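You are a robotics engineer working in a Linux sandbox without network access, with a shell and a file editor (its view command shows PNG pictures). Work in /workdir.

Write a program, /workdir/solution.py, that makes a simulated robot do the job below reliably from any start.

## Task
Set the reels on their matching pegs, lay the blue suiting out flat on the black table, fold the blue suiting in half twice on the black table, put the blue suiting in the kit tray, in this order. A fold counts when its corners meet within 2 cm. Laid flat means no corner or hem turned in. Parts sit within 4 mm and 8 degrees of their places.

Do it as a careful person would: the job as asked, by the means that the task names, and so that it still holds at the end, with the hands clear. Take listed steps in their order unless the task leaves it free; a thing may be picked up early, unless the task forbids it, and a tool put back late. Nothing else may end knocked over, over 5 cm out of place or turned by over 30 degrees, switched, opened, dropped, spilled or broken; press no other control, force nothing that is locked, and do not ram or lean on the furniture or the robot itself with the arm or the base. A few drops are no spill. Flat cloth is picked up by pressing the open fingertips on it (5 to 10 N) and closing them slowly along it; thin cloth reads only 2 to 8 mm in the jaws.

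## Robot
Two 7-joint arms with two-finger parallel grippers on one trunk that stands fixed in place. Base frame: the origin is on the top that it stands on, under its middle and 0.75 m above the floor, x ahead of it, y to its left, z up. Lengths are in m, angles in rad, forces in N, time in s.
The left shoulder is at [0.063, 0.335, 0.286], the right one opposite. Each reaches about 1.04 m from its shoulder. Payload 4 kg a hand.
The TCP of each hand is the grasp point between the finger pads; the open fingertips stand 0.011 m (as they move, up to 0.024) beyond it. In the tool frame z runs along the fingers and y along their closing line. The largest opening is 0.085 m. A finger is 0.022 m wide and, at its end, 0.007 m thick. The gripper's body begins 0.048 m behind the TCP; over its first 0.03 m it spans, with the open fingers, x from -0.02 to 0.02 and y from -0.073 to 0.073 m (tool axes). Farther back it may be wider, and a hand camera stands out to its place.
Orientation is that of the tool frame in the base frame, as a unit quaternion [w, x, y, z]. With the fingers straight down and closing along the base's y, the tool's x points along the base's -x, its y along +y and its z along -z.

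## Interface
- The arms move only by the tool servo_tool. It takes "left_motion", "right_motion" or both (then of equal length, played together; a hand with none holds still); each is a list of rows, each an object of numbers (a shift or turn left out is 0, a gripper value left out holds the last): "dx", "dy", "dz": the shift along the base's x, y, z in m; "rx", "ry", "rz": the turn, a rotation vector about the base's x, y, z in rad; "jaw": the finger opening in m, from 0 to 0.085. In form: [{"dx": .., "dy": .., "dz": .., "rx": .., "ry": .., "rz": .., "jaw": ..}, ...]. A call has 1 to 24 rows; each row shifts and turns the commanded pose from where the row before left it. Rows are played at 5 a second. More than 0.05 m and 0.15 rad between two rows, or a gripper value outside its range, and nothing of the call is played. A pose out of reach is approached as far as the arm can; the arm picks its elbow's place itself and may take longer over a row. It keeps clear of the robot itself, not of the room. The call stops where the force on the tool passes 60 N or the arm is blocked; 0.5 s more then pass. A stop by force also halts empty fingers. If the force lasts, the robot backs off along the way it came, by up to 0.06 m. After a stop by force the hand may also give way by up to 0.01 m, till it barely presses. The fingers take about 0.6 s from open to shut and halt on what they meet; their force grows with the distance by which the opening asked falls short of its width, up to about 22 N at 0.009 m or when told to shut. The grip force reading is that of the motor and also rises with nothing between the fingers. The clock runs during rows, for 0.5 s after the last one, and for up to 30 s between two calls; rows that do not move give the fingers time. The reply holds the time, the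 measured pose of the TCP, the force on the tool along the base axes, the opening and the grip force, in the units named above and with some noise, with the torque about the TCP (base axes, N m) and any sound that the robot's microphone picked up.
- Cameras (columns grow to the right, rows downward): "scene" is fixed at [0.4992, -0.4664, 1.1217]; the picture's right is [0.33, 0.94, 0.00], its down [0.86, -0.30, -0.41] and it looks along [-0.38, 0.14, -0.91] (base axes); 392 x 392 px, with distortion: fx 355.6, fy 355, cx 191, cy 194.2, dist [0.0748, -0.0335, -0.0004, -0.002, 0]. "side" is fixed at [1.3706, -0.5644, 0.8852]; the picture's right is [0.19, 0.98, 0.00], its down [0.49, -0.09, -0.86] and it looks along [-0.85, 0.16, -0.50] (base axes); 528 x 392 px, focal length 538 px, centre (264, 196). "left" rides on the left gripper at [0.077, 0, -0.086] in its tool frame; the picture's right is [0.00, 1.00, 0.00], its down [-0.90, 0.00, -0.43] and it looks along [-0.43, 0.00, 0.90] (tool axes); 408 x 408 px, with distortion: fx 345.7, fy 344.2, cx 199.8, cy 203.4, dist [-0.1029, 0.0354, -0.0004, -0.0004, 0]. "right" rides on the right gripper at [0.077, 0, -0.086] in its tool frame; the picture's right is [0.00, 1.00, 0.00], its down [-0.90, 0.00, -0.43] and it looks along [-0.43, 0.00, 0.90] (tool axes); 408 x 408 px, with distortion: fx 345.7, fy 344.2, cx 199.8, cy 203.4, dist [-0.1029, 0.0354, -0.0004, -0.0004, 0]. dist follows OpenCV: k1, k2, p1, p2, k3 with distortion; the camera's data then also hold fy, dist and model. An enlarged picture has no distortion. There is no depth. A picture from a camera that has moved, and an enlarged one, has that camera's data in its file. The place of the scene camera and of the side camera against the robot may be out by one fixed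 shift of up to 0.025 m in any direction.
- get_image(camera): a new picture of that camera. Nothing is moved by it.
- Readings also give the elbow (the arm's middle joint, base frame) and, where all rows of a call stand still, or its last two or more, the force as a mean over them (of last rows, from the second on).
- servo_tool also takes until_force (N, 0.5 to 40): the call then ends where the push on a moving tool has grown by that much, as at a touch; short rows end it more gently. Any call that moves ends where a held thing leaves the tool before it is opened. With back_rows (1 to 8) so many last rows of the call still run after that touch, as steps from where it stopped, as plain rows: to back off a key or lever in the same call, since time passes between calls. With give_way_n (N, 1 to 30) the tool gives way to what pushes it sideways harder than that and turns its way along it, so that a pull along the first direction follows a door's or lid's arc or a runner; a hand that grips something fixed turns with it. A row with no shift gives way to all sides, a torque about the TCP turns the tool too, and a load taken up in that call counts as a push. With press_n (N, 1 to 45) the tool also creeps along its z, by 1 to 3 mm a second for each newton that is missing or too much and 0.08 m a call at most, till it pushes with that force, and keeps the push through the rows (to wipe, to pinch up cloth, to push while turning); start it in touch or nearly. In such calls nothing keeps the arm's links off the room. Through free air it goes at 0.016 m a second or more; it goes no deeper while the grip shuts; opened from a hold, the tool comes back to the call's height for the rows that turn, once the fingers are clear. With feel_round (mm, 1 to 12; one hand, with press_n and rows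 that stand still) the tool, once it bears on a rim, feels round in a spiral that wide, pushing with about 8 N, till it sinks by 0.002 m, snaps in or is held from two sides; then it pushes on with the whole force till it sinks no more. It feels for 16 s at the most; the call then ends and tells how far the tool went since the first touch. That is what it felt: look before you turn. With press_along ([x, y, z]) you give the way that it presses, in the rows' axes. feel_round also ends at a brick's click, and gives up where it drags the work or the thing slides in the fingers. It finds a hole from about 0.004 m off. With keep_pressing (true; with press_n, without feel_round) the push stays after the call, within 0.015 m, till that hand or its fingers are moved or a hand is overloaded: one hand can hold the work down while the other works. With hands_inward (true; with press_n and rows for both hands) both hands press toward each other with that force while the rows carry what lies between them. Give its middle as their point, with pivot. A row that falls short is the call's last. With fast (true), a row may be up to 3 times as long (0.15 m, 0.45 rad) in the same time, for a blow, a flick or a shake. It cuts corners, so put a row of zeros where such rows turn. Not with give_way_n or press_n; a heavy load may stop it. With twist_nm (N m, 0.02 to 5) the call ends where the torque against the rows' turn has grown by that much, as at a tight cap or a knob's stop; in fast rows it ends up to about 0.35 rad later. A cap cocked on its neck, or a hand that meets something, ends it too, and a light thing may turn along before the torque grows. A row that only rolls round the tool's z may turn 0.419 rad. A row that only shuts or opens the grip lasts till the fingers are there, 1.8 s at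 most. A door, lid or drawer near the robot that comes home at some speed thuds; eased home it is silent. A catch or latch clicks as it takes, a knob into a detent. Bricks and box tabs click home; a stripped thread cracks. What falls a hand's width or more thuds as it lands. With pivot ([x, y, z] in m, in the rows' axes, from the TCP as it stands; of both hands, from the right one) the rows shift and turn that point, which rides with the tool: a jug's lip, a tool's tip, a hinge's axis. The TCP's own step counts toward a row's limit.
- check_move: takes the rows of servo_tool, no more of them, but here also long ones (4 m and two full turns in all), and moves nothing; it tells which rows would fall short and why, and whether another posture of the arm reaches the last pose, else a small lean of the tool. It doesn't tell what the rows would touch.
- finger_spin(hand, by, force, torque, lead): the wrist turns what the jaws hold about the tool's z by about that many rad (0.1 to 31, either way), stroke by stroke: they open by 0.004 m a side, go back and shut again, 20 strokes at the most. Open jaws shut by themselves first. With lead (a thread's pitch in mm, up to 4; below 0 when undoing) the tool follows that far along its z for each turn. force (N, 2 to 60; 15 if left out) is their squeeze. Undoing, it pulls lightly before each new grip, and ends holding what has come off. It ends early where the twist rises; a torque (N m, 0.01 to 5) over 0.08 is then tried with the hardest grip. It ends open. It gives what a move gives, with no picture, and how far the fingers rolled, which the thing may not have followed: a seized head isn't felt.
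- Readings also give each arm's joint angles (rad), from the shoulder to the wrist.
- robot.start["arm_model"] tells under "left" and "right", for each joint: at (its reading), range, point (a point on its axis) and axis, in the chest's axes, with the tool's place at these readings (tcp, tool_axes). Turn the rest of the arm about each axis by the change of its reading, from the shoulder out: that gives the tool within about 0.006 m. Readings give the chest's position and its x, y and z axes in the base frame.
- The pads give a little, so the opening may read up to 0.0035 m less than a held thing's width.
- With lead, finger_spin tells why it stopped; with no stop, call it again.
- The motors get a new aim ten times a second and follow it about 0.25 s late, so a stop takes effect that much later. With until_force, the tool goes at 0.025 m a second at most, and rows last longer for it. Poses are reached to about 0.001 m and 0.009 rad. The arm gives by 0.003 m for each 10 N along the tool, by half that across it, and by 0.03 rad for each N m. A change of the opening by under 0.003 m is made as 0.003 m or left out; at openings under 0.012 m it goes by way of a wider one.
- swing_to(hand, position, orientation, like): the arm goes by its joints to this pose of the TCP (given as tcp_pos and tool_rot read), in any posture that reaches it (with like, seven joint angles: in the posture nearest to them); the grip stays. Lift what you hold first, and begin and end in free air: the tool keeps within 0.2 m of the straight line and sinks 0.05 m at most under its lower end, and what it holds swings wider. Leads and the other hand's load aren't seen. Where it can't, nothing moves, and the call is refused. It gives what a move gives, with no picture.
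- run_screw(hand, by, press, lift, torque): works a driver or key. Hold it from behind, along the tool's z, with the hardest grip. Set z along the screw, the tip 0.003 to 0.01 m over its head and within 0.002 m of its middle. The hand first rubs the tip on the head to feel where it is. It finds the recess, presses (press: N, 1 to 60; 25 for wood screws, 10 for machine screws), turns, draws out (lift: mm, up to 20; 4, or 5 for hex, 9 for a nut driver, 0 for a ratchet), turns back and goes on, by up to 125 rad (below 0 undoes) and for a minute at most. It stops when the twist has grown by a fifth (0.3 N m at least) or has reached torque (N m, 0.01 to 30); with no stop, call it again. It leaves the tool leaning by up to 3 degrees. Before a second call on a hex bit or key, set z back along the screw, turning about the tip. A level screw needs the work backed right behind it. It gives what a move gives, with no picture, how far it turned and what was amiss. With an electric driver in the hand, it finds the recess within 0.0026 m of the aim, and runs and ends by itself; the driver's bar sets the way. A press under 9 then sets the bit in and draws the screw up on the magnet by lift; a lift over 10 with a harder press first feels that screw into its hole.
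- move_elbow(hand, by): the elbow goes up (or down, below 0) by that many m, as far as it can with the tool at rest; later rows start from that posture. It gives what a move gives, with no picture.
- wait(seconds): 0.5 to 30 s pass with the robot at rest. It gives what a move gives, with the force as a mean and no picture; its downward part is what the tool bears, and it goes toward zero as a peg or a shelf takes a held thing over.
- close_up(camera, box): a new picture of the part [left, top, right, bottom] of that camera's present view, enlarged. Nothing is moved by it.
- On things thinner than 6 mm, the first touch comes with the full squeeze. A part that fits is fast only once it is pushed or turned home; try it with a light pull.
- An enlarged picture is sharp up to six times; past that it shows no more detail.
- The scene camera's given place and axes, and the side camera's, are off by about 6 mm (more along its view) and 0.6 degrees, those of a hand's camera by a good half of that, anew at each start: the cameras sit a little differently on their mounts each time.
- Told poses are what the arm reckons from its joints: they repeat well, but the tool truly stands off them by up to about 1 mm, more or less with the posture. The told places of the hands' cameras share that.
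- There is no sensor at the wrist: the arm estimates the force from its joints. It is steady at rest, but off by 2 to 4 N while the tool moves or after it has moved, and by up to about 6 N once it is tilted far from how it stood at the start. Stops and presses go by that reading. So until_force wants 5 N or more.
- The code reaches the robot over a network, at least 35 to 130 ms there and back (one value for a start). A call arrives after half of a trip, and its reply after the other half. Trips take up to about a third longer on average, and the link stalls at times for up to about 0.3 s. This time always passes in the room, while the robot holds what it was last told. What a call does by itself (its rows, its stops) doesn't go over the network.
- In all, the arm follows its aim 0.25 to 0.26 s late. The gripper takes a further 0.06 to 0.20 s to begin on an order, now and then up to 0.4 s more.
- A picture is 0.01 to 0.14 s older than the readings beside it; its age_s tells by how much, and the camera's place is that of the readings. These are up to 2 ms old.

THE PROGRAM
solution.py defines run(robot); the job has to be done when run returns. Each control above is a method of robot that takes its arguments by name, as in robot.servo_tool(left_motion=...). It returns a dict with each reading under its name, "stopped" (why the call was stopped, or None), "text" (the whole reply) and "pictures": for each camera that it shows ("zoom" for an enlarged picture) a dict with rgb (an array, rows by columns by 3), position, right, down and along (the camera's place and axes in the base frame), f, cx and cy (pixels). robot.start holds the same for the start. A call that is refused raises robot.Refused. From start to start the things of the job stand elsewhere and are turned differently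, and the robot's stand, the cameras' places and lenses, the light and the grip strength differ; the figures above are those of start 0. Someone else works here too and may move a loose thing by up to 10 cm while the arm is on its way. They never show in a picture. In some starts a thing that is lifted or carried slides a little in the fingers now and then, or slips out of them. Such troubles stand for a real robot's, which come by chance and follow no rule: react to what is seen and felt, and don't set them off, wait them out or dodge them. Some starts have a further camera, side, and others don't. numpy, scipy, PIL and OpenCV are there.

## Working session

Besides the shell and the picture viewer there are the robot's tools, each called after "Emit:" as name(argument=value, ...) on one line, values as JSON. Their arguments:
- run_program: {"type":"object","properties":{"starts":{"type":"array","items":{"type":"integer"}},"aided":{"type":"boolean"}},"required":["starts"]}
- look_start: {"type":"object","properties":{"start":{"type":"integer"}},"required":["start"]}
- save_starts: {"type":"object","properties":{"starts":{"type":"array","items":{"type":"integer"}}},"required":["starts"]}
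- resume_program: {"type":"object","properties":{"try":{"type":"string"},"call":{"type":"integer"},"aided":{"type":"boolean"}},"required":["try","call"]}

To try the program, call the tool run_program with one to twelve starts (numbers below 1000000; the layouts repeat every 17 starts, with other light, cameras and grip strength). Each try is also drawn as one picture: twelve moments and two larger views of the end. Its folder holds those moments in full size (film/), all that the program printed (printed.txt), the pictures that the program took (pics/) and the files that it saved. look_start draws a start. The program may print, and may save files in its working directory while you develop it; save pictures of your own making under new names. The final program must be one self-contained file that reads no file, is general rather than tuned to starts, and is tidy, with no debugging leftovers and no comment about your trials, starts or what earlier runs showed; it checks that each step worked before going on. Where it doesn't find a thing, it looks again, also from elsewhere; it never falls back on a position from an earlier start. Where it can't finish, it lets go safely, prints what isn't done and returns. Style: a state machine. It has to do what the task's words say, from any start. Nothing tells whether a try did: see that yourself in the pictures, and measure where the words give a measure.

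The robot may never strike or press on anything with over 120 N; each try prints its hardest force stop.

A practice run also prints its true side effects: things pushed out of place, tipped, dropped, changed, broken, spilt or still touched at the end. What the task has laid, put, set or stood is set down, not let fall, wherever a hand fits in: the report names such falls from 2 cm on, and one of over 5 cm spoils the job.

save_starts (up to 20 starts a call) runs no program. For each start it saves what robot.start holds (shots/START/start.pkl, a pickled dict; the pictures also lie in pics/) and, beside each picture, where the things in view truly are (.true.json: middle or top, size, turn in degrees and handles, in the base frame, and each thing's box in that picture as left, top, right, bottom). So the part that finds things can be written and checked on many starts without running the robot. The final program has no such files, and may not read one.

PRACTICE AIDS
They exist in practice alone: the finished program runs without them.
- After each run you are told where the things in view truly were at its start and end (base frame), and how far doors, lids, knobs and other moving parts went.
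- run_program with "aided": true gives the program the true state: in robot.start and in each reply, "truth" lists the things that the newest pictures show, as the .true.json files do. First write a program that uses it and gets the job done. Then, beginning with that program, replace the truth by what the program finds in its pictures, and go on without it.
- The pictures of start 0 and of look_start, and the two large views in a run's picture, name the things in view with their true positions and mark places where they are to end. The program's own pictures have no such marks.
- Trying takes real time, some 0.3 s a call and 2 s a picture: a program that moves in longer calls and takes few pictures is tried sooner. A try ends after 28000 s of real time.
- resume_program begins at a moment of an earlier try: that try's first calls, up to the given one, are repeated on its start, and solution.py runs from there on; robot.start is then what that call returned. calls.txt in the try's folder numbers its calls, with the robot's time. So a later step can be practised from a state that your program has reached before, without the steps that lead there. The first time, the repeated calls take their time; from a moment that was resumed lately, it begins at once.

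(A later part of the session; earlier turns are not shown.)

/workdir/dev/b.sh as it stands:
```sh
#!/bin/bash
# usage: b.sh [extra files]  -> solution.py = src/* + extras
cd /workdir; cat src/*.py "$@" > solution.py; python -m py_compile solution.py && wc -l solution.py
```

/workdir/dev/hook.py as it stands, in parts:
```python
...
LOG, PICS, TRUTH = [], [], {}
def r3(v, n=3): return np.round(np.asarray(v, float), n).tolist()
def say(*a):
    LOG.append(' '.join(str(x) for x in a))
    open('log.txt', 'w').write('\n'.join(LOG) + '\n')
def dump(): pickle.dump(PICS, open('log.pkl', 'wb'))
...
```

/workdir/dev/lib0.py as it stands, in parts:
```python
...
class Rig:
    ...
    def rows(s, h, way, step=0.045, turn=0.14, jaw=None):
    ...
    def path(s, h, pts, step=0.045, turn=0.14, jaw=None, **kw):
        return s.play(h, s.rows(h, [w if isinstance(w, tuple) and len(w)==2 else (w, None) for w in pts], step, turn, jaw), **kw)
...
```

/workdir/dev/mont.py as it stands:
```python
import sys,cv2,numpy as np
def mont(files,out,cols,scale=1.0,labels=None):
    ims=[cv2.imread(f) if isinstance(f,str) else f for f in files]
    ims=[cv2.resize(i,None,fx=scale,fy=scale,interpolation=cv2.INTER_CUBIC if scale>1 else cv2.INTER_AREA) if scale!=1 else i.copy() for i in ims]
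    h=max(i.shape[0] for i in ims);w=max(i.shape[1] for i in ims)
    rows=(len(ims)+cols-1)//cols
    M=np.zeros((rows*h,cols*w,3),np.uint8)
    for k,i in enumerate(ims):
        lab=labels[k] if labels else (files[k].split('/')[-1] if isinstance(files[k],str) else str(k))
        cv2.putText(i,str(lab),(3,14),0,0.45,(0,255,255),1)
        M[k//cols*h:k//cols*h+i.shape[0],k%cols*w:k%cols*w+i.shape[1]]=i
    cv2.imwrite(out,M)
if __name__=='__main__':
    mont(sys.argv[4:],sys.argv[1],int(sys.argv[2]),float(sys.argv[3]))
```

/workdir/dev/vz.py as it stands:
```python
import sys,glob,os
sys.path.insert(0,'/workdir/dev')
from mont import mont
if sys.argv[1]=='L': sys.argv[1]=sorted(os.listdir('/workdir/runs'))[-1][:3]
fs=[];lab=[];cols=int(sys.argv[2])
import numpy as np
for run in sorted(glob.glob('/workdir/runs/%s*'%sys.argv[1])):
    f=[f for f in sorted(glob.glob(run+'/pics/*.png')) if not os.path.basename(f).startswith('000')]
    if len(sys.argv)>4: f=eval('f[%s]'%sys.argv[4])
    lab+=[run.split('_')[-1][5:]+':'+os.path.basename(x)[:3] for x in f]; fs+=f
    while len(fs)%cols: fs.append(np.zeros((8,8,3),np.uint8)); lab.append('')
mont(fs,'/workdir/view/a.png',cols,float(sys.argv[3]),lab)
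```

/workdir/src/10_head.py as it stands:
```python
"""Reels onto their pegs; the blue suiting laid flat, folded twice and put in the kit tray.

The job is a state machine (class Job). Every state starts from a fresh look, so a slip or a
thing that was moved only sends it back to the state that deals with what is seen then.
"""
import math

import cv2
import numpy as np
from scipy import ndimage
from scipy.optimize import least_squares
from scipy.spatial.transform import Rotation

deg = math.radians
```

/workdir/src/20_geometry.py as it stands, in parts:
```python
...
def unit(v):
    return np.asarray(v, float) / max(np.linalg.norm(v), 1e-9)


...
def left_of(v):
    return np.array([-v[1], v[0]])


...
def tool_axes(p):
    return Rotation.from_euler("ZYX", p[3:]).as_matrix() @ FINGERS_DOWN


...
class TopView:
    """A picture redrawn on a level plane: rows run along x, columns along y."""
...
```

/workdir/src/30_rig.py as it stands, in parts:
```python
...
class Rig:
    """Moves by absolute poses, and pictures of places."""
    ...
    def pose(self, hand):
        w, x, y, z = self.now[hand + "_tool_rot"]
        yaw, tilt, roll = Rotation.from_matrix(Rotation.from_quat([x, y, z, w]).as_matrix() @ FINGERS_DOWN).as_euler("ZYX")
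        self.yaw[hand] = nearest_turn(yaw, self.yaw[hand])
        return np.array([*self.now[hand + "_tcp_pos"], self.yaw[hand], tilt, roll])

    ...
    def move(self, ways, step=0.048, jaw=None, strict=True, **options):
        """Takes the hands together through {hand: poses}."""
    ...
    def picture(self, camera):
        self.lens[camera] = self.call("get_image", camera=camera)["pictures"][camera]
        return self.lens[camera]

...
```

Emit:
run_program(starts=[0,2,7], aided=true)

```text
start 0: the program ran to its end; ended at 10 s after 12 calls; force stops 0; side effects: none; picture: runs/024_start0/film.png
truly, at the start (base frame, m): kit tray middle [0.19, -0.056, 0.02], turned -4.0 degrees; cream thread reel middle [0.235, -0.129, 0.031], turned -4.0 degrees; teal thread reel middle [0.131, -0.114, 0.031], turned -4.0 degrees; orange thread reel middle [0.149, -0.033, 0.031], turned -4.0 degrees; purple thread reel middle [0.246, -0.048, 0.031], turned -4.0 degrees; blue suiting middle [0.043, -0.79, 0.013], its own corners [[-0.052, -0.8, 0.0], [-0.028, -0.708, 0.0], [0.006, -0.696, 0.003], [0.137, -0.892, 0.0]], 33% lying open; black table top [-0.057, -0.129, 0.0], turned 90.0 degrees; kit tray top [0.188, -0.086, 0.005], turned -4.0 degrees
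truly, at the end (base frame, m): kit tray middle [0.19, -0.056, 0.02], turned -4.0 degrees; cream thread reel middle [0.235, -0.129, 0.031], turned -4.0 degrees; teal thread reel middle [0.131, -0.114, 0.031], turned -4.0 degrees; orange thread reel middle [0.149, -0.033, 0.031], turned -4.0 degrees; purple thread reel middle [0.246, -0.048, 0.031], turned -4.0 degrees; blue suiting middle [0.043, -0.79, 0.013], its own corners [[-0.052, -0.8, 0.0], [-0.028, -0.708, 0.0], [0.006, -0.696, 0.003], [0.137, -0.892, 0.0]], 33% lying open; black table top [-0.057, -0.129, 0.0], turned 90.0 degrees; kit tray top [0.188, -0.086, 0.005], turned -4.0 degrees; narrow cloth offcut middle [-0.065, -0.171, 0.001], its own corners [[0.006, -0.225, 0.001], [-0.049, -0.122, 0.002], [-0.132, -0.151, 0.0], [-0.134, -0.205, 0.012]], 100% lying open; narrow tape roll middle [-0.127, 0.177, 0.004], turned 28.0 degrees

start 2: the program ran to its end; ended at 7 s after 12 calls; force stops 0; side effects: none; picture: runs/024_start2/film.png
truly, at the start (base frame, m): kit tray middle [0.221, -0.154, 0.02], turned 89.0 degrees; cream thread reel middle [0.292, -0.105, 0.031], turned 89.0 degrees; teal thread reel middle [0.283, -0.21, 0.031], turned 89.0 degrees; orange thread reel middle [0.201, -0.196, 0.031], turned 89.0 degrees; purple thread reel middle [0.21, -0.098, 0.031], turned 89.0 degrees; blue suiting middle [0.09, -0.758, 0.013], its own corners [[0.03, -0.821, 0.004], [0.01, -0.695, 0.014], [0.05, -0.722, 0.02], [0.215, -0.829, 0.0]], 32% lying open; black table top [-0.057, -0.129, 0.0], turned 90.0 degrees; kit tray top [0.252, -0.155, 0.005], turned 89.0 degrees
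truly, at the end (base frame, m): kit tray middle [0.221, -0.154, 0.02], turned 89.0 degrees; cream thread reel middle [0.292, -0.105, 0.031], turned 89.0 degrees; teal thread reel middle [0.283, -0.21, 0.031], turned 89.0 degrees; orange thread reel middle [0.201, -0.196, 0.031], turned 89.0 degrees; purple thread reel middle [0.21, -0.098, 0.031], turned 89.0 degrees; blue suiting middle [0.09, -0.758, 0.013], its own corners [[0.03, -0.821, 0.004], [0.01, -0.695, 0.014], [0.05, -0.722, 0.02], [0.215, -0.829, 0.0]], 32% lying open; black table top [-0.057, -0.129, 0.0], turned 90.0 degrees; kit tray top [0.252, -0.155, 0.005], turned 89.0 degrees; narrow cloth offcut middle [-0.065, -0.171, 0.001], its own corners [[0.006, -0.225, 0.001], [-0.049, -0.122, 0.002], [-0.132, -0.151, 0.0], [-0.134, -0.205, 0.012]], 100% lying open; frayed cloth sliver middle [-0.109, -0.218, 0.007], its own corners [[-0.097, -0.231, 0.001], [-0.116, -0.2, 0.011], [-0.118, -0.205, 0.011], [-0.106, -0.229, 0.004]], 100% lying open; large cloth offcut middle [-0.165, -0.124, 0.004], its own corners [[-0.119, -0.205, 0.011], [-0.08, -0.1, 0.003], [-0.233, -0.014, 0.002], [-0.242, -0.16, 0.001]], 100% lying open; small card sheet middle [-0.107, -0.345, 0.0], its own corners [[0.025, -0.47, 0.0], [-0.034, -0.179, 0.0], [-0.24, -0.221, 0.001], [-0.18, -0.512, 0.0]], 100% lying open; square cloth offcut middle [-0.251, -0.074, 0.002], its own corners [[-0.208, -0.107, 0.002], [-0.231, -0.024, 0.001], [-0.305, -0.056, 0.001], [-0.285, -0.123, 0.002]], 100% lying open; long strap blank middle [-0.224, -0.003, 0.0], its own corners [[-0.066, 0.04, 0.0], [-0.081, 0.076, 0.0], [-0.382, -0.046, 0.0], [-0.368, -0.082, 0.0]], 100% lying open; long tape liner middle [-0.227, -0.004, 0.002], its own corners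 [[-0.082, 0.046, 0.001], [-0.088, 0.061, 0.001], [-0.373, -0.054, 0.001], [-0.367, -0.07, 0.001]], 100% lying open; large card sheet middle [-0.27, -0.354, 0.036], its own corners [[-0.086, -0.502, 0.001], [-0.111, -0.2, 0.005], [-0.486, -0.221, 0.057], [-0.4, -0.52, 0.052]], 100% lying open

start 7: the program ran to its end; ended at 10 s after 12 calls; force stops 0; side effects: none; picture: runs/024_start7/film.png
truly, at the start (base frame, m): kit tray middle [0.19, -0.018, 0.02], turned -174.0 degrees; cream thread reel middle [0.133, 0.046, 0.031], turned -174.0 degrees; teal thread reel middle [0.238, 0.05, 0.031], turned -174.0 degrees; orange thread reel middle [0.234, -0.033, 0.031], turned -174.0 degrees; purple thread reel middle [0.136, -0.036, 0.031], turned -174.0 degrees; blue suiting middle [0.013, -0.764, 0.014], its own corners [[-0.054, -0.803, 0.0], [-0.077, -0.708, 0.022], [-0.045, -0.712, 0.002], [0.139, -0.829, 0.0]], 29% lying open; black table top [-0.057, -0.128, 0.0], turned 90.0 degrees; kit tray top [0.187, 0.012, 0.005], turned -174.0 degrees
truly, at the end (base frame, m): kit tray middle [0.19, -0.018, 0.02], turned -174.0 degrees; cream thread reel middle [0.133, 0.046, 0.031], turned -174.0 degrees; teal thread reel middle [0.238, 0.05, 0.031], turned -174.0 degrees; orange thread reel middle [0.234, -0.033, 0.031], turned -174.0 degrees; purple thread reel middle [0.136, -0.036, 0.031], turned -174.0 degrees; blue suiting middle [0.013, -0.764, 0.014], its own corners [[-0.054, -0.803, 0.0], [-0.077, -0.708, 0.022], [-0.045, -0.712, 0.002], [0.139, -0.829, 0.0]], 29% lying open; black table top [-0.057, -0.128, 0.0], turned 90.0 degrees; kit tray top [0.187, 0.012, 0.005], turned -174.0 degrees; narrow cloth offcut middle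 [-0.065, -0.171, 0.001], its own corners [[0.005, -0.225, 0.001], [-0.049, -0.122, 0.002], [-0.132, -0.151, 0.0], [-0.134, -0.205, 0.012]], 100% lying open
```

```bash
cd /workdir; cat runs/024*/log.txt; python dev/vz.py 024 4 1.0 ':'; python -c "
import cv2; im=cv2.imread('view/a.png'); print(im.shape); h=im.shape[0]//3; cv2.imwrite('view/a.png',im[:h]); cv2.imwrite('view/b.png',im[h:2*h]); cv2.imwrite('view/c.png',im[2*h:])"
```

```text
0 [0.158, 0.055, 0.214, -0.004, -0.002, -0.002] [0.836, 0.103, -0.421, 2.094, 0.052, 0.951, 1.859] 4.1
90 [0.198, 0.012, 0.214, 1.574, -0.001, 0.001] [0.974, 0.216, -0.22, 1.948, 0.056, 0.986, 0.346] 7.0
180 [0.237, 0.054, 0.214, 3.138, 0.004, -0.0] [1.018, 0.161, 0.021, 2.011, -0.002, 0.969, -0.993] 9.8
0 [0.071, -0.151, 0.214, -0.004, 0.004, 0.006] [1.372, 0.51, -0.264, 1.513, 0.136, 1.143, 1.484] 4.2
90 the left hand fell short of its pose
90 [0.098, -0.177, 0.214, 1.031, -0.004, -0.0] [1.494, 0.548, -0.003, 1.421, 0.005, 1.176, 0.613] 6.4
180 the left hand fell short of its pose
180 [0.098, -0.176, 0.213, 1.038, -0.006, -0.001] [1.494, 0.548, -0.002, 1.421, 0.005, 1.176, 0.604] 7.2
0 [0.161, -0.128, 0.213, 0.0, 0.0, 0.004] [1.407, 0.463, 0.082, 1.569, -0.04, 1.117, 1.826] 3.6
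90 [0.2, -0.168, 0.214, 1.568, -0.0, -0.003] [1.571, 0.586, 0.464, 1.401, -0.264, 1.215, 0.492] 6.7
180 [0.241, -0.127, 0.215, 3.148, 0.004, 0.0] [1.712, 0.611, 0.867, 1.508, -0.476, 1.244, -0.785] 9.7
(2448, 1632, 3)
```

View /workdir/view/a.png

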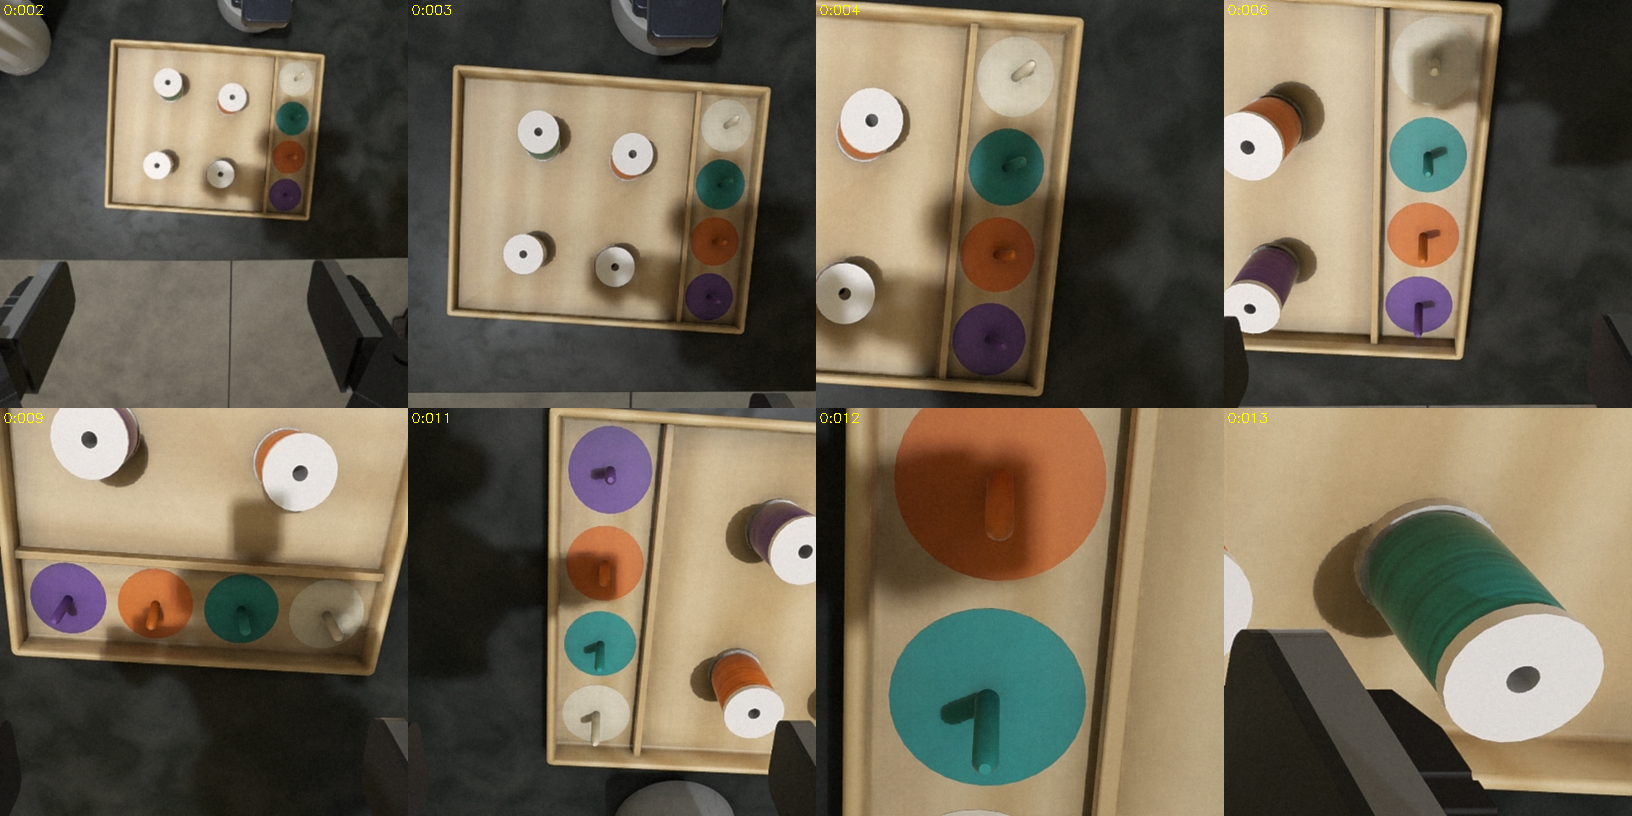

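View /workdir/view/b.png

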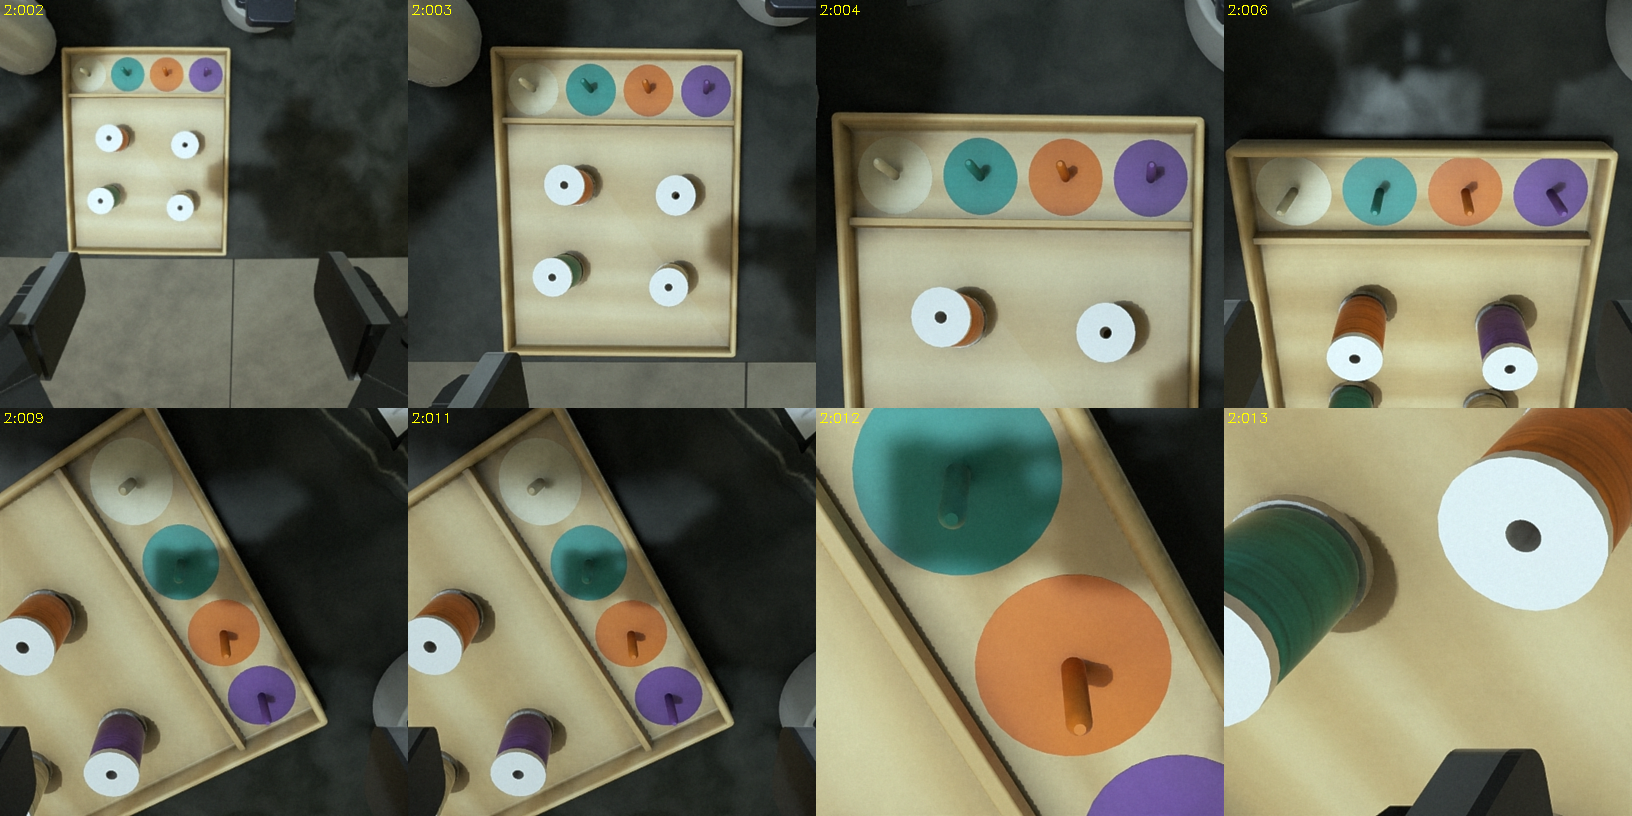

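```bash
cd /workdir; python - <<'E'
import sys; sys.path.insert(0,'dev')
from mont import mont
import glob,pickle,json,numpy as np,cv2
exec(''.join(open(f).read() for f in ['src/10_head.py','src/20_geometry.py']))
ims=[];lab=[]
for n in list(range(17))+[1000,2001,30002]:
    s=pickle.load(open(f'shots/{n}/start.pkl','rb'))
    v=TopView(s['pictures']['scene'],[0.2,-0.08],0.5,0.02,0.002)
    ims.append(np.clip(v.rgb,0,255).astype(np.uint8)[...,::-1].copy()); lab.append(n)
mont(ims,'view/a.png',5,1.2,lab)
E
```

```text
(no output)
```

View /workdir/view/a.png

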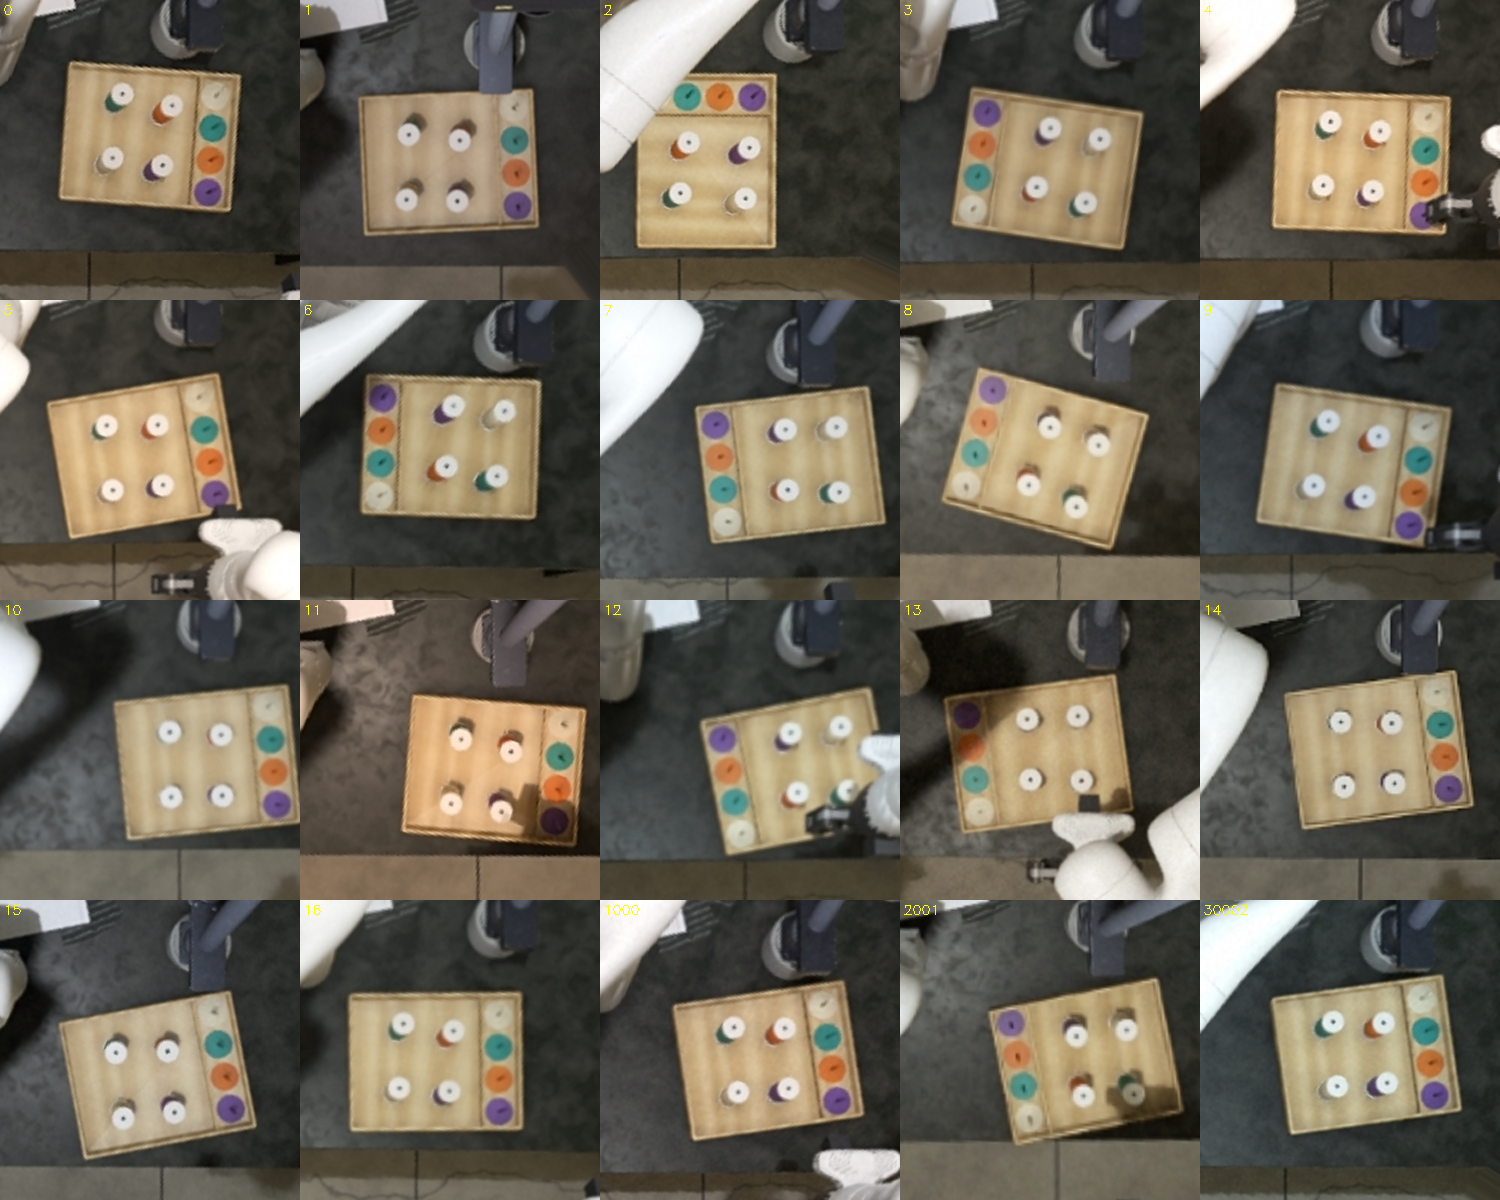

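```bash
cd /workdir; cat > dev/x2.py <<'E'
def run(robot):
    g = Rig(robot)
    tr, fl = TRUTH['kit tray'], TRUTH['kit tray_top']
    c = np.array(tr['centre'][:2]); n = unit(c - np.array(fl['top'][:2]))
    side = left_of(n)
    for yaw in (30, 120, 210):
        try: g.move({'left': [pose(c, 0.27, deg(yaw), 0.15)]})
        except Trouble as e: say(yaw, e)
        g.picture('left')
    def ok(way):
        tr = [g.pose('left')] + way; rows = []
        for a, b in zip(tr, tr[1:]):
            turn = Rotation.from_matrix(tool_axes(b) @ tool_axes(a).T).as_rotvec()
            rows.append({**dict(zip(("dx", "dy", "dz", "rx", "ry", "rz"), map(float, [*(b - a)[:3], *turn]))), 'jaw': 0.04})
        return robot.check_move(left_motion=rows)['text']
    pegs = [c + 0.11 * n + s * side for s in (-0.083, 0.083)]
    p = min(pegs, key=lambda p: np.linalg.norm(p - g.base['right']))
    say('peg', r3(p), np.linalg.norm(p - g.base['right']))
    if np.linalg.norm(p - g.base['right']) < 0.2:
        for yaw in (150, 180, 210, 240):
            for tilt, roll in ((0, 0), (-0.15, 0), (-0.3, 0)):
                t = ok([pose(c, 0.15, deg(yaw), tilt, roll), pose(p, 0.11, deg(yaw), tilt, roll), pose(p, 0.065, deg(yaw), tilt, roll)])
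                say(yaw, tilt, roll, t[:150].replace('\n', ' '))
    r = TRUTH['teal thread reel']['centre']
    g.move({'left': [pose(r, 0.13, deg(180))]}, jaw=0.06)
    g.picture('left')
    dump()
E
dev/b.sh dev/hook.py dev/x2.py
```

```text
471 solution.py
```

Emit:
run_program(starts=[2,6,11,13,8,10,1,16], aided=true)

```text
start 2: the program ran to its end; ended at 10 s after 20 calls; force stops 0; side effects: none; picture: runs/025_start2/film.png
truly, at the start (base frame, m): kit tray middle [0.221, -0.154, 0.02], turned 89.0 degrees; cream thread reel middle [0.292, -0.105, 0.031], turned 89.0 degrees; teal thread reel middle [0.283, -0.21, 0.031], turned 89.0 degrees; orange thread reel middle [0.201, -0.196, 0.031], turned 89.0 degrees; purple thread reel middle [0.21, -0.098, 0.031], turned 89.0 degrees; blue suiting middle [0.09, -0.758, 0.013], its own corners [[0.03, -0.821, 0.004], [0.01, -0.695, 0.014], [0.05, -0.722, 0.02], [0.215, -0.829, 0.0]], 32% lying open; black table top [-0.057, -0.129, 0.0], turned 90.0 degrees; kit tray top [0.252, -0.155, 0.005], turned 89.0 degrees
truly, at the end (base frame, m): kit tray middle [0.221, -0.154, 0.02], turned 89.0 degrees; cream thread reel middle [0.292, -0.105, 0.031], turned 89.0 degrees; teal thread reel middle [0.283, -0.21, 0.031], turned 89.0 degrees; orange thread reel middle [0.201, -0.196, 0.031], turned 89.0 degrees; purple thread reel middle [0.21, -0.098, 0.031], turned 89.0 degrees; blue suiting middle [0.09, -0.758, 0.013], its own corners [[0.03, -0.821, 0.004], [0.01, -0.695, 0.014], [0.05, -0.722, 0.02], [0.215, -0.829, 0.0]], 32% lying open; black table top [-0.057, -0.129, 0.0], turned 90.0 degrees; kit tray top [0.252, -0.155, 0.005], turned 89.0 degrees; narrow cloth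 offcut middle [-0.065, -0.171, 0.001], its own corners [[0.006, -0.225, 0.001], [-0.049, -0.122, 0.002], [-0.132, -0.151, 0.0], [-0.134, -0.205, 0.012]], 100% lying open; frayed cloth sliver middle [-0.109, -0.218, 0.007], its own corners [[-0.097, -0.231, 0.001], [-0.116, -0.2, 0.011], [-0.118, -0.205, 0.011], [-0.106, -0.229, 0.004]], 100% lying open; small card sheet middle [-0.107, -0.345, 0.0], its own corners [[0.025, -0.47, 0.0], [-0.034, -0.179, 0.0], [-0.24, -0.221, 0.001], [-0.18, -0.512, 0.0]], 100% lying open

start 6: the program ran to its end; ended at 13 s after 20 calls; force stops 0; side effects: none; picture: runs/025_start6/film.png
truly, at the start (base frame, m): kit tray middle [0.183, -0.093, 0.02], turned 179.0 degrees; cream thread reel middle [0.134, -0.022, 0.031], turned 179.0 degrees; teal thread reel middle [0.239, -0.032, 0.031], turned 179.0 degrees; orange thread reel middle [0.224, -0.114, 0.031], turned 179.0 degrees; purple thread reel middle [0.126, -0.104, 0.031], turned 179.0 degrees; blue suiting middle [0.062, -0.809, 0.013], its own corners [[-0.023, -0.846, 0.0], [0.011, -0.722, 0.0], [0.031, -0.721, 0.002], [0.159, -0.913, 0.0]], 33% lying open; black table top [-0.057, -0.228, 0.0], turned 90.0 degrees; kit tray top [0.183, -0.063, 0.005], turned 179.0 degrees
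truly, at the end (base frame, m): kit tray middle [0.183, -0.093, 0.02], turned 179.0 degrees; cream thread reel middle [0.134, -0.022, 0.031], turned 179.0 degrees; teal thread reel middle [0.239, -0.032, 0.031], turned 179.0 degrees; orange thread reel middle [0.224, -0.114, 0.031], turned 179.0 degrees; purple thread reel middle [0.126, -0.104, 0.031], turned 179.0 degrees; blue suiting middle [0.062, -0.809, 0.013], its own corners [[-0.023, -0.846, 0.0], [0.011, -0.722, 0.0], [0.031, -0.721, 0.002], [0.159, -0.913, 0.0]], 33% lying open; black table top [-0.057, -0.228, 0.0], turned 90.0 degrees; kit tray top [0.183, -0.063, 0.005], turned 179.0 degrees; narrow tape roll middle [-0.127, 0.077, 0.004], turned 28.0 degrees; narrow cloth offcut middle [-0.065, -0.271, 0.001], its own corners [[0.005, -0.325, 0.001], [-0.049, -0.222, 0.002], [-0.132, -0.251, 0.0], [-0.134, -0.305, 0.012]], 100% lying open

start 11: the program ran to its end; ended at 9 s after 8 calls; force stops 0; side effects: none; picture: runs/025_start11/film.png
truly, at the start (base frame, m): kit tray middle [0.227, -0.012, 0.02], turned -4.0 degrees; cream thread reel middle [0.271, -0.086, 0.031], turned -4.0 degrees; teal thread reel middle [0.167, -0.07, 0.031], turned -4.0 degrees; orange thread reel middle [0.187, 0.011, 0.031], turned -4.0 degrees; purple thread reel middle [0.284, -0.005, 0.031], turned -4.0 degrees; blue suiting middle [0.1, -0.777, 0.016], its own corners [[0.012, -0.791, 0.001], [0.039, -0.688, 0.0], [0.064, -0.714, 0.003], [0.182, -0.885, 0.003]], 27% lying open; black table top [-0.057, -0.129, 0.0], turned 90.0 degrees; kit tray top [0.225, -0.043, 0.005], turned -4.0 degrees
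truly, at the end (base frame, m): kit tray middle [0.227, -0.012, 0.02], turned -4.0 degrees; cream thread reel middle [0.271, -0.086, 0.031], turned -4.0 degrees; teal thread reel middle [0.167, -0.07, 0.031], turned -4.0 degrees; orange thread reel middle [0.187, 0.011, 0.031], turned -4.0 degrees; purple thread reel middle [0.284, -0.005, 0.031], turned -4.0 degrees; blue suiting middle [0.1, -0.777, 0.016], its own corners [[0.012, -0.791, 0.001], [0.039, -0.688, 0.0], [0.064, -0.714, 0.003], [0.182, -0.885, 0.003]], 27% lying open; black table top [-0.057, -0.129, 0.0], turned 90.0 degrees; kit tray top [0.225, -0.043, 0.005], turned -4.0 degrees; narrow cloth offcut middle [-0.065, -0.171, 0.001], its own corners [[0.006, -0.225, 0.001], [-0.049, -0.122, 0.002], [-0.132, -0.151, 0.0], [-0.134, -0.205, 0.012]], 100% lying open; large cloth offcut middle [-0.165, -0.124, 0.004], its own corners [[-0.119, -0.205, 0.011], [-0.08, -0.1, 0.003], [-0.233, -0.014, 0.002], [-0.242, -0.16, 0.001]], 100% lying open; narrow tape roll middle [-0.127, 0.177, 0.004], turned 28.0 degrees; small card sheet middle [-0.107, -0.345, 0.0], its own corners [[0.025, -0.47, 0.0], [-0.034, -0.179, 0.0], [-0.24, -0.221, 0.001], [-0.18, -0.512, 0.0]], 100% lying open; long strap blank middle [-0.224, -0.003, 0.0], its own corners [[-0.066, 0.04, 0.0], [-0.081, 0.076, 0.0], [-0.382, -0.046, 0.0], [-0.368, -0.082, 0.0]], 100% lying open; long tape liner middle [-0.227, -0.004, 0.002], its own corners [[-0.082, 0.046, 0.001], [-0.088, 0.061, 0.001], [-0.373, -0.054, 0.001], [-0.367, -0.07, 0.001]], 100% lying open; small cloth snippet middle [-0.242, -0.132, 0.002], its own corners [[-0.213, -0.142, 0.0], [-0.212, -0.105, 0.003], [-0.267, -0.116, 0.003], [-0.259, -0.159, 0.0]], 100% lying open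; square cloth offcut middle [-0.251, -0.074, 0.002], its own corners [[-0.208, -0.107, 0.002], [-0.231, -0.024, 0.001], [-0.305, -0.056, 0.001], [-0.285, -0.123, 0.002]], 100% lying open

start 13: the program ran to its end; ended at 11 s after 20 calls; force stops 0; side effects: none; picture: runs/025_start13/film.png
truly, at the start (base frame, m): kit tray middle [0.204, -0.096, 0.02], turned -172.0 degrees; cream thread reel middle [0.144, -0.034, 0.031], turned -172.0 degrees; teal thread reel middle [0.249, -0.027, 0.031], turned -172.0 degrees; orange thread reel middle [0.248, -0.11, 0.031], turned -172.0 degrees; purple thread reel middle [0.15, -0.116, 0.031], turned -172.0 degrees; blue suiting middle [0.029, -0.827, 0.015], its own corners [[-0.064, -0.821, 0.001], [0.007, -0.726, 0.0], [0.001, -0.757, 0.011], [0.103, -0.94, -0.003]], 28% lying open; black table top [-0.057, -0.129, 0.0], turned 90.0 degrees; kit tray top [0.2, -0.066, 0.005], turned -172.0 degrees
truly, at the end (base frame, m): kit tray middle [0.204, -0.096, 0.02], turned -172.0 degrees; cream thread reel middle [0.144, -0.034, 0.031], turned -172.0 degrees; teal thread reel middle [0.249, -0.027, 0.031], turned -172.0 degrees; orange thread reel middle [0.248, -0.11, 0.031], turned -172.0 degrees; purple thread reel middle [0.15, -0.116, 0.031], turned -172.0 degrees; blue suiting middle [0.029, -0.827, 0.015], its own corners [[-0.064, -0.821, 0.001], [0.007, -0.726, 0.0], [0.001, -0.757, 0.011], [0.103, -0.94, -0.003]], 28% lying open; black table top [-0.057, -0.129, 0.0], turned 90.0 degrees; kit tray top [0.2, -0.066, 0.005], turned -172.0 degrees; narrow cloth offcut middle [-0.065, -0.171, 0.001], its own corners [[0.006, -0.225, 0.001], [-0.049, -0.122, 0.002], [-0.132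, -0.151, 0.0], [-0.134, -0.205, 0.012]], 100% lying open; large cloth offcut middle [-0.165, -0.124, 0.004], its own corners [[-0.119, -0.205, 0.011], [-0.08, -0.1, 0.003], [-0.233, -0.014, 0.002], [-0.242, -0.16, 0.001]], 100% lying open; narrow tape roll middle [-0.127, 0.177, 0.004], turned 28.0 degrees

start 8: the program ran to its end; ended at 10 s after 20 calls; force stops 0; side effects: none; picture: runs/025_start8/film.png
truly, at the start (base frame, m): kit tray middle [0.21, -0.091, 0.02], turned 165.0 degrees; cream thread reel middle [0.181, -0.01, 0.031], turned 165.0 degrees; teal thread reel middle [0.28, -0.045, 0.031], turned 165.0 degrees; orange thread reel middle [0.246, -0.121, 0.031], turned 165.0 degrees; purple thread reel middle [0.153, -0.088, 0.031], turned 165.0 degrees; blue suiting middle [0.03, -0.778, 0.014], its own corners [[-0.055, -0.815, 0.008], [-0.048, -0.7, 0.02], [-0.013, -0.707, 0.0], [0.144, -0.828, 0.0]], 27% lying open; black table top [-0.057, -0.128, 0.0], turned 90.0 degrees; kit tray top [0.218, -0.061, 0.005], turned 165.0 degrees
truly, at the end (base frame, m): kit tray middle [0.21, -0.091, 0.02], turned 165.0 degrees; cream thread reel middle [0.181, -0.01, 0.031], turned 165.0 degrees; teal thread reel middle [0.28, -0.045, 0.031], turned 165.0 degrees; orange thread reel middle [0.246, -0.121, 0.031], turned 165.0 degrees; purple thread reel middle [0.153, -0.088, 0.031], turned 165.0 degrees; blue suiting middle [0.03, -0.778, 0.014], its own corners [[-0.055, -0.815, 0.008], [-0.048, -0.7, 0.02], [-0.013, -0.707, 0.0], [0.144, -0.828, 0.0]], 27% lying open; black table top [-0.057, -0.128, 0.0], turned 90.0 degrees; kit tray top [0.218, -0.061, 0.005], turned 165.0 degrees; narrow cloth offcut middle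 [-0.065, -0.171, 0.001], its own corners [[0.005, -0.225, 0.001], [-0.049, -0.122, 0.002], [-0.132, -0.151, 0.0], [-0.134, -0.205, 0.012]], 100% lying open

start 10: the program ran to its end; ended at 11 s after 8 calls; force stops 0; side effects: none; picture: runs/025_start10/film.png
truly, at the start (base frame, m): kit tray middle [0.232, -0.001, 0.02], turned 5.0 degrees; cream thread reel middle [0.289, -0.066, 0.031], turned 5.0 degrees; teal thread reel middle [0.183, -0.068, 0.031], turned 5.0 degrees; orange thread reel middle [0.189, 0.015, 0.031], turned 5.0 degrees; purple thread reel middle [0.287, 0.016, 0.031], turned 5.0 degrees; blue suiting middle [0.02, -0.748, 0.014], its own corners [[-0.062, -0.771, 0.0], [-0.028, -0.649, 0.0], [-0.01, -0.704, 0.012], [0.107, -0.856, 0.0]], 30% lying open; black table top [-0.057, -0.129, 0.0], turned 90.0 degrees; kit tray top [0.235, -0.032, 0.005], turned 5.0 degrees
truly, at the end (base frame, m): kit tray middle [0.232, -0.001, 0.02], turned 5.0 degrees; cream thread reel middle [0.289, -0.066, 0.031], turned 5.0 degrees; teal thread reel middle [0.183, -0.068, 0.031], turned 5.0 degrees; orange thread reel middle [0.189, 0.015, 0.031], turned 5.0 degrees; purple thread reel middle [0.287, 0.016, 0.031], turned 5.0 degrees; blue suiting middle [0.02, -0.748, 0.014], its own corners [[-0.062, -0.771, 0.0], [-0.028, -0.649, 0.0], [-0.01, -0.704, 0.012], [0.107, -0.856, 0.0]], 30% lying open; black table top [-0.057, -0.129, 0.0], turned 90.0 degrees; kit tray top [0.235, -0.032, 0.005], turned 5.0 degrees; narrow cloth offcut middle [-0.065, -0.171, 0.001], its own corners [[0.006, -0.225, 0.001], [-0.049, -0.122, 0.002], [-0.132, -0.151, 0.0], [-0.134, -0.205, 0.012]], 100% lying open; large cloth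 offcut middle [-0.165, -0.124, 0.004], its own corners [[-0.119, -0.205, 0.011], [-0.08, -0.1, 0.003], [-0.233, -0.014, 0.002], [-0.242, -0.16, 0.001]], 100% lying open; narrow tape roll middle [-0.127, 0.177, 0.004], turned 28.0 degrees; small card sheet middle [-0.107, -0.345, 0.0], its own corners [[0.025, -0.47, 0.0], [-0.034, -0.179, 0.0], [-0.24, -0.221, 0.001], [-0.18, -0.512, 0.0]], 100% lying open; long strap blank middle [-0.224, -0.003, 0.0], its own corners [[-0.066, 0.04, 0.0], [-0.081, 0.076, 0.0], [-0.382, -0.046, 0.0], [-0.368, -0.082, 0.0]], 100% lying open; long tape liner middle [-0.227, -0.004, 0.002], its own corners [[-0.082, 0.046, 0.001], [-0.088, 0.061, 0.001], [-0.373, -0.054, 0.001], [-0.367, -0.07, 0.001]], 100% lying open; small cloth snippet middle [-0.242, -0.132, 0.002], its own corners [[-0.213, -0.142, 0.0], [-0.212, -0.105, 0.003], [-0.267, -0.116, 0.003], [-0.259, -0.159, 0.0]], 100% lying open

start 1: the program ran to its end; ended at 10 s after 8 calls; force stops 0; side effects: none; picture: runs/025_start1/film.png
truly, at the start (base frame, m): kit tray middle [0.199, -0.074, 0.02], turned 3.0 degrees; cream thread reel middle [0.252, -0.142, 0.031], turned 3.0 degrees; teal thread reel middle [0.147, -0.139, 0.031], turned 3.0 degrees; orange thread reel middle [0.156, -0.056, 0.031], turned 3.0 degrees; purple thread reel middle [0.254, -0.06, 0.031], turned 3.0 degrees; blue suiting middle [0.022, -0.807, 0.014], its own corners [[-0.07, -0.821, 0.0], [-0.02, -0.708, 0.0], [-0.008, -0.748, 0.003], [0.1, -0.916, 0.0]], 28% lying open; black table top [-0.057, -0.128, 0.0], turned 90.0 degrees; kit tray top [0.2, -0.105, 0.005], turned 3.0 degrees
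truly, at the end (base frame, m): kit tray middle [0.199, -0.074, 0.02], turned 3.0 degrees; cream thread reel middle [0.252, -0.142, 0.031], turned 3.0 degrees; teal thread reel middle [0.147, -0.139, 0.031], turned 3.0 degrees; orange thread reel middle [0.156, -0.056, 0.031], turned 3.0 degrees; purple thread reel middle [0.254, -0.06, 0.031], turned 3.0 degrees; blue suiting middle [0.022, -0.807, 0.014], its own corners [[-0.07, -0.821, 0.0], [-0.02, -0.708, 0.0], [-0.008, -0.748, 0.003], [0.1, -0.916, 0.0]], 28% lying open; black table top [-0.057, -0.128, 0.0], turned 90.0 degrees; kit tray top [0.2, -0.105, 0.005], turned 3.0 degrees; narrow cloth offcut middle [-0.065, -0.171, 0.001], its own corners [[0.005, -0.225, 0.001], [-0.049, -0.122, 0.002], [-0.132, -0.151, 0.0], [-0.134, -0.205, 0.012]], 100% lying open; curl of ravelled yarn middle [-0.103, -0.197, 0.005], its own corners [[-0.104, -0.209, 0.003], [-0.09, -0.196, 0.001], [-0.099, -0.186, 0.005], [-0.121, -0.195, 0.01]], 100% lying open; frayed cloth sliver middle [-0.11, -0.218, 0.007], its own corners [[-0.097, -0.231, 0.001], [-0.116, -0.2, 0.011], [-0.118, -0.205, 0.011], [-0.106, -0.229, 0.004]], 100% lying open; large cloth offcut middle [-0.165, -0.123, 0.004], its own corners [[-0.119, -0.205, 0.011], [-0.08, -0.1, 0.003], [-0.233, -0.014, 0.002], [-0.242, -0.16, 0.001]], 100% lying open; small card sheet middle [-0.107, -0.345, 0.0], its own corners [[0.025, -0.47, 0.0], [-0.034, -0.179, 0.0], [-0.24, -0.221, 0.001], [-0.18, -0.512, 0.0]], 100% lying open; small cloth snippet middle [-0.242, -0.132, 0.002], its own corners [[-0.213, -0.142, 0.0], [-0.212, -0.105, 0.003], [-0.267, -0.116, 0.003], [-0.259, -0.159, 0.0]], 100% lying open; long strap blank middle [-0.224, -0.003, 0.0], its own corners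 [[-0.066, 0.04, 0.0], [-0.081, 0.076, 0.0], [-0.382, -0.046, 0.0], [-0.368, -0.082, 0.0]], 100% lying open; long tape liner middle [-0.227, -0.004, 0.002], its own corners [[-0.082, 0.046, 0.001], [-0.088, 0.061, 0.001], [-0.373, -0.054, 0.001], [-0.367, -0.07, 0.001]], 100% lying open

start 16: the program ran to its end; ended at 9 s after 8 calls; force stops 0; side effects: none; picture: runs/025_start16/film.png
truly, at the start (base frame, m): kit tray middle [0.234, -0.107, 0.02], turned 1.0 degrees; cream thread reel middle [0.286, -0.176, 0.031], turned 1.0 degrees; teal thread reel middle [0.18, -0.17, 0.031], turned 1.0 degrees; orange thread reel middle [0.192, -0.088, 0.031], turned 1.0 degrees; purple thread reel middle [0.29, -0.094, 0.031], turned 1.0 degrees; blue suiting middle [0.036, -0.708, 0.012], its own corners [[-0.044, -0.736, 0.0], [-0.028, -0.631, 0.0], [0.005, -0.647, 0.034], [0.156, -0.796, 0.0]], 35% lying open; black table top [-0.057, -0.128, 0.0], turned 90.0 degrees; kit tray top [0.235, -0.137, 0.005], turned 1.0 degrees
truly, at the end (base frame, m): kit tray middle [0.234, -0.107, 0.02], turned 1.0 degrees; cream thread reel middle [0.286, -0.176, 0.031], turned 1.0 degrees; teal thread reel middle [0.18, -0.17, 0.031], turned 1.0 degrees; orange thread reel middle [0.192, -0.088, 0.031], turned 1.0 degrees; purple thread reel middle [0.29, -0.094, 0.031], turned 1.0 degrees; blue suiting middle [0.036, -0.708, 0.012], its own corners [[-0.044, -0.736, 0.0], [-0.028, -0.631, 0.0], [0.005, -0.647, 0.034], [0.156, -0.796, 0.0]], 35% lying open; black table top [-0.057, -0.128, 0.0], turned 90.0 degrees; kit tray top [0.235, -0.137, 0.005], turned 1.0 degrees; narrow cloth offcut middle [-0.065, -0.171, 0.001], its own corners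 [[0.005, -0.225, 0.001], [-0.049, -0.122, 0.002], [-0.132, -0.151, 0.0], [-0.134, -0.205, 0.012]], 100% lying open; small card sheet middle [-0.107, -0.345, 0.0], its own corners [[0.025, -0.47, 0.0], [-0.034, -0.179, 0.0], [-0.24, -0.221, 0.001], [-0.18, -0.512, 0.0]], 100% lying open; large cloth offcut middle [-0.165, -0.123, 0.004], its own corners [[-0.119, -0.205, 0.011], [-0.08, -0.1, 0.003], [-0.233, -0.014, 0.002], [-0.242, -0.16, 0.001]], 100% lying open; small cloth snippet middle [-0.242, -0.132, 0.002], its own corners [[-0.213, -0.142, 0.0], [-0.212, -0.105, 0.003], [-0.267, -0.116, 0.003], [-0.259, -0.159, 0.0]], 100% lying open
```

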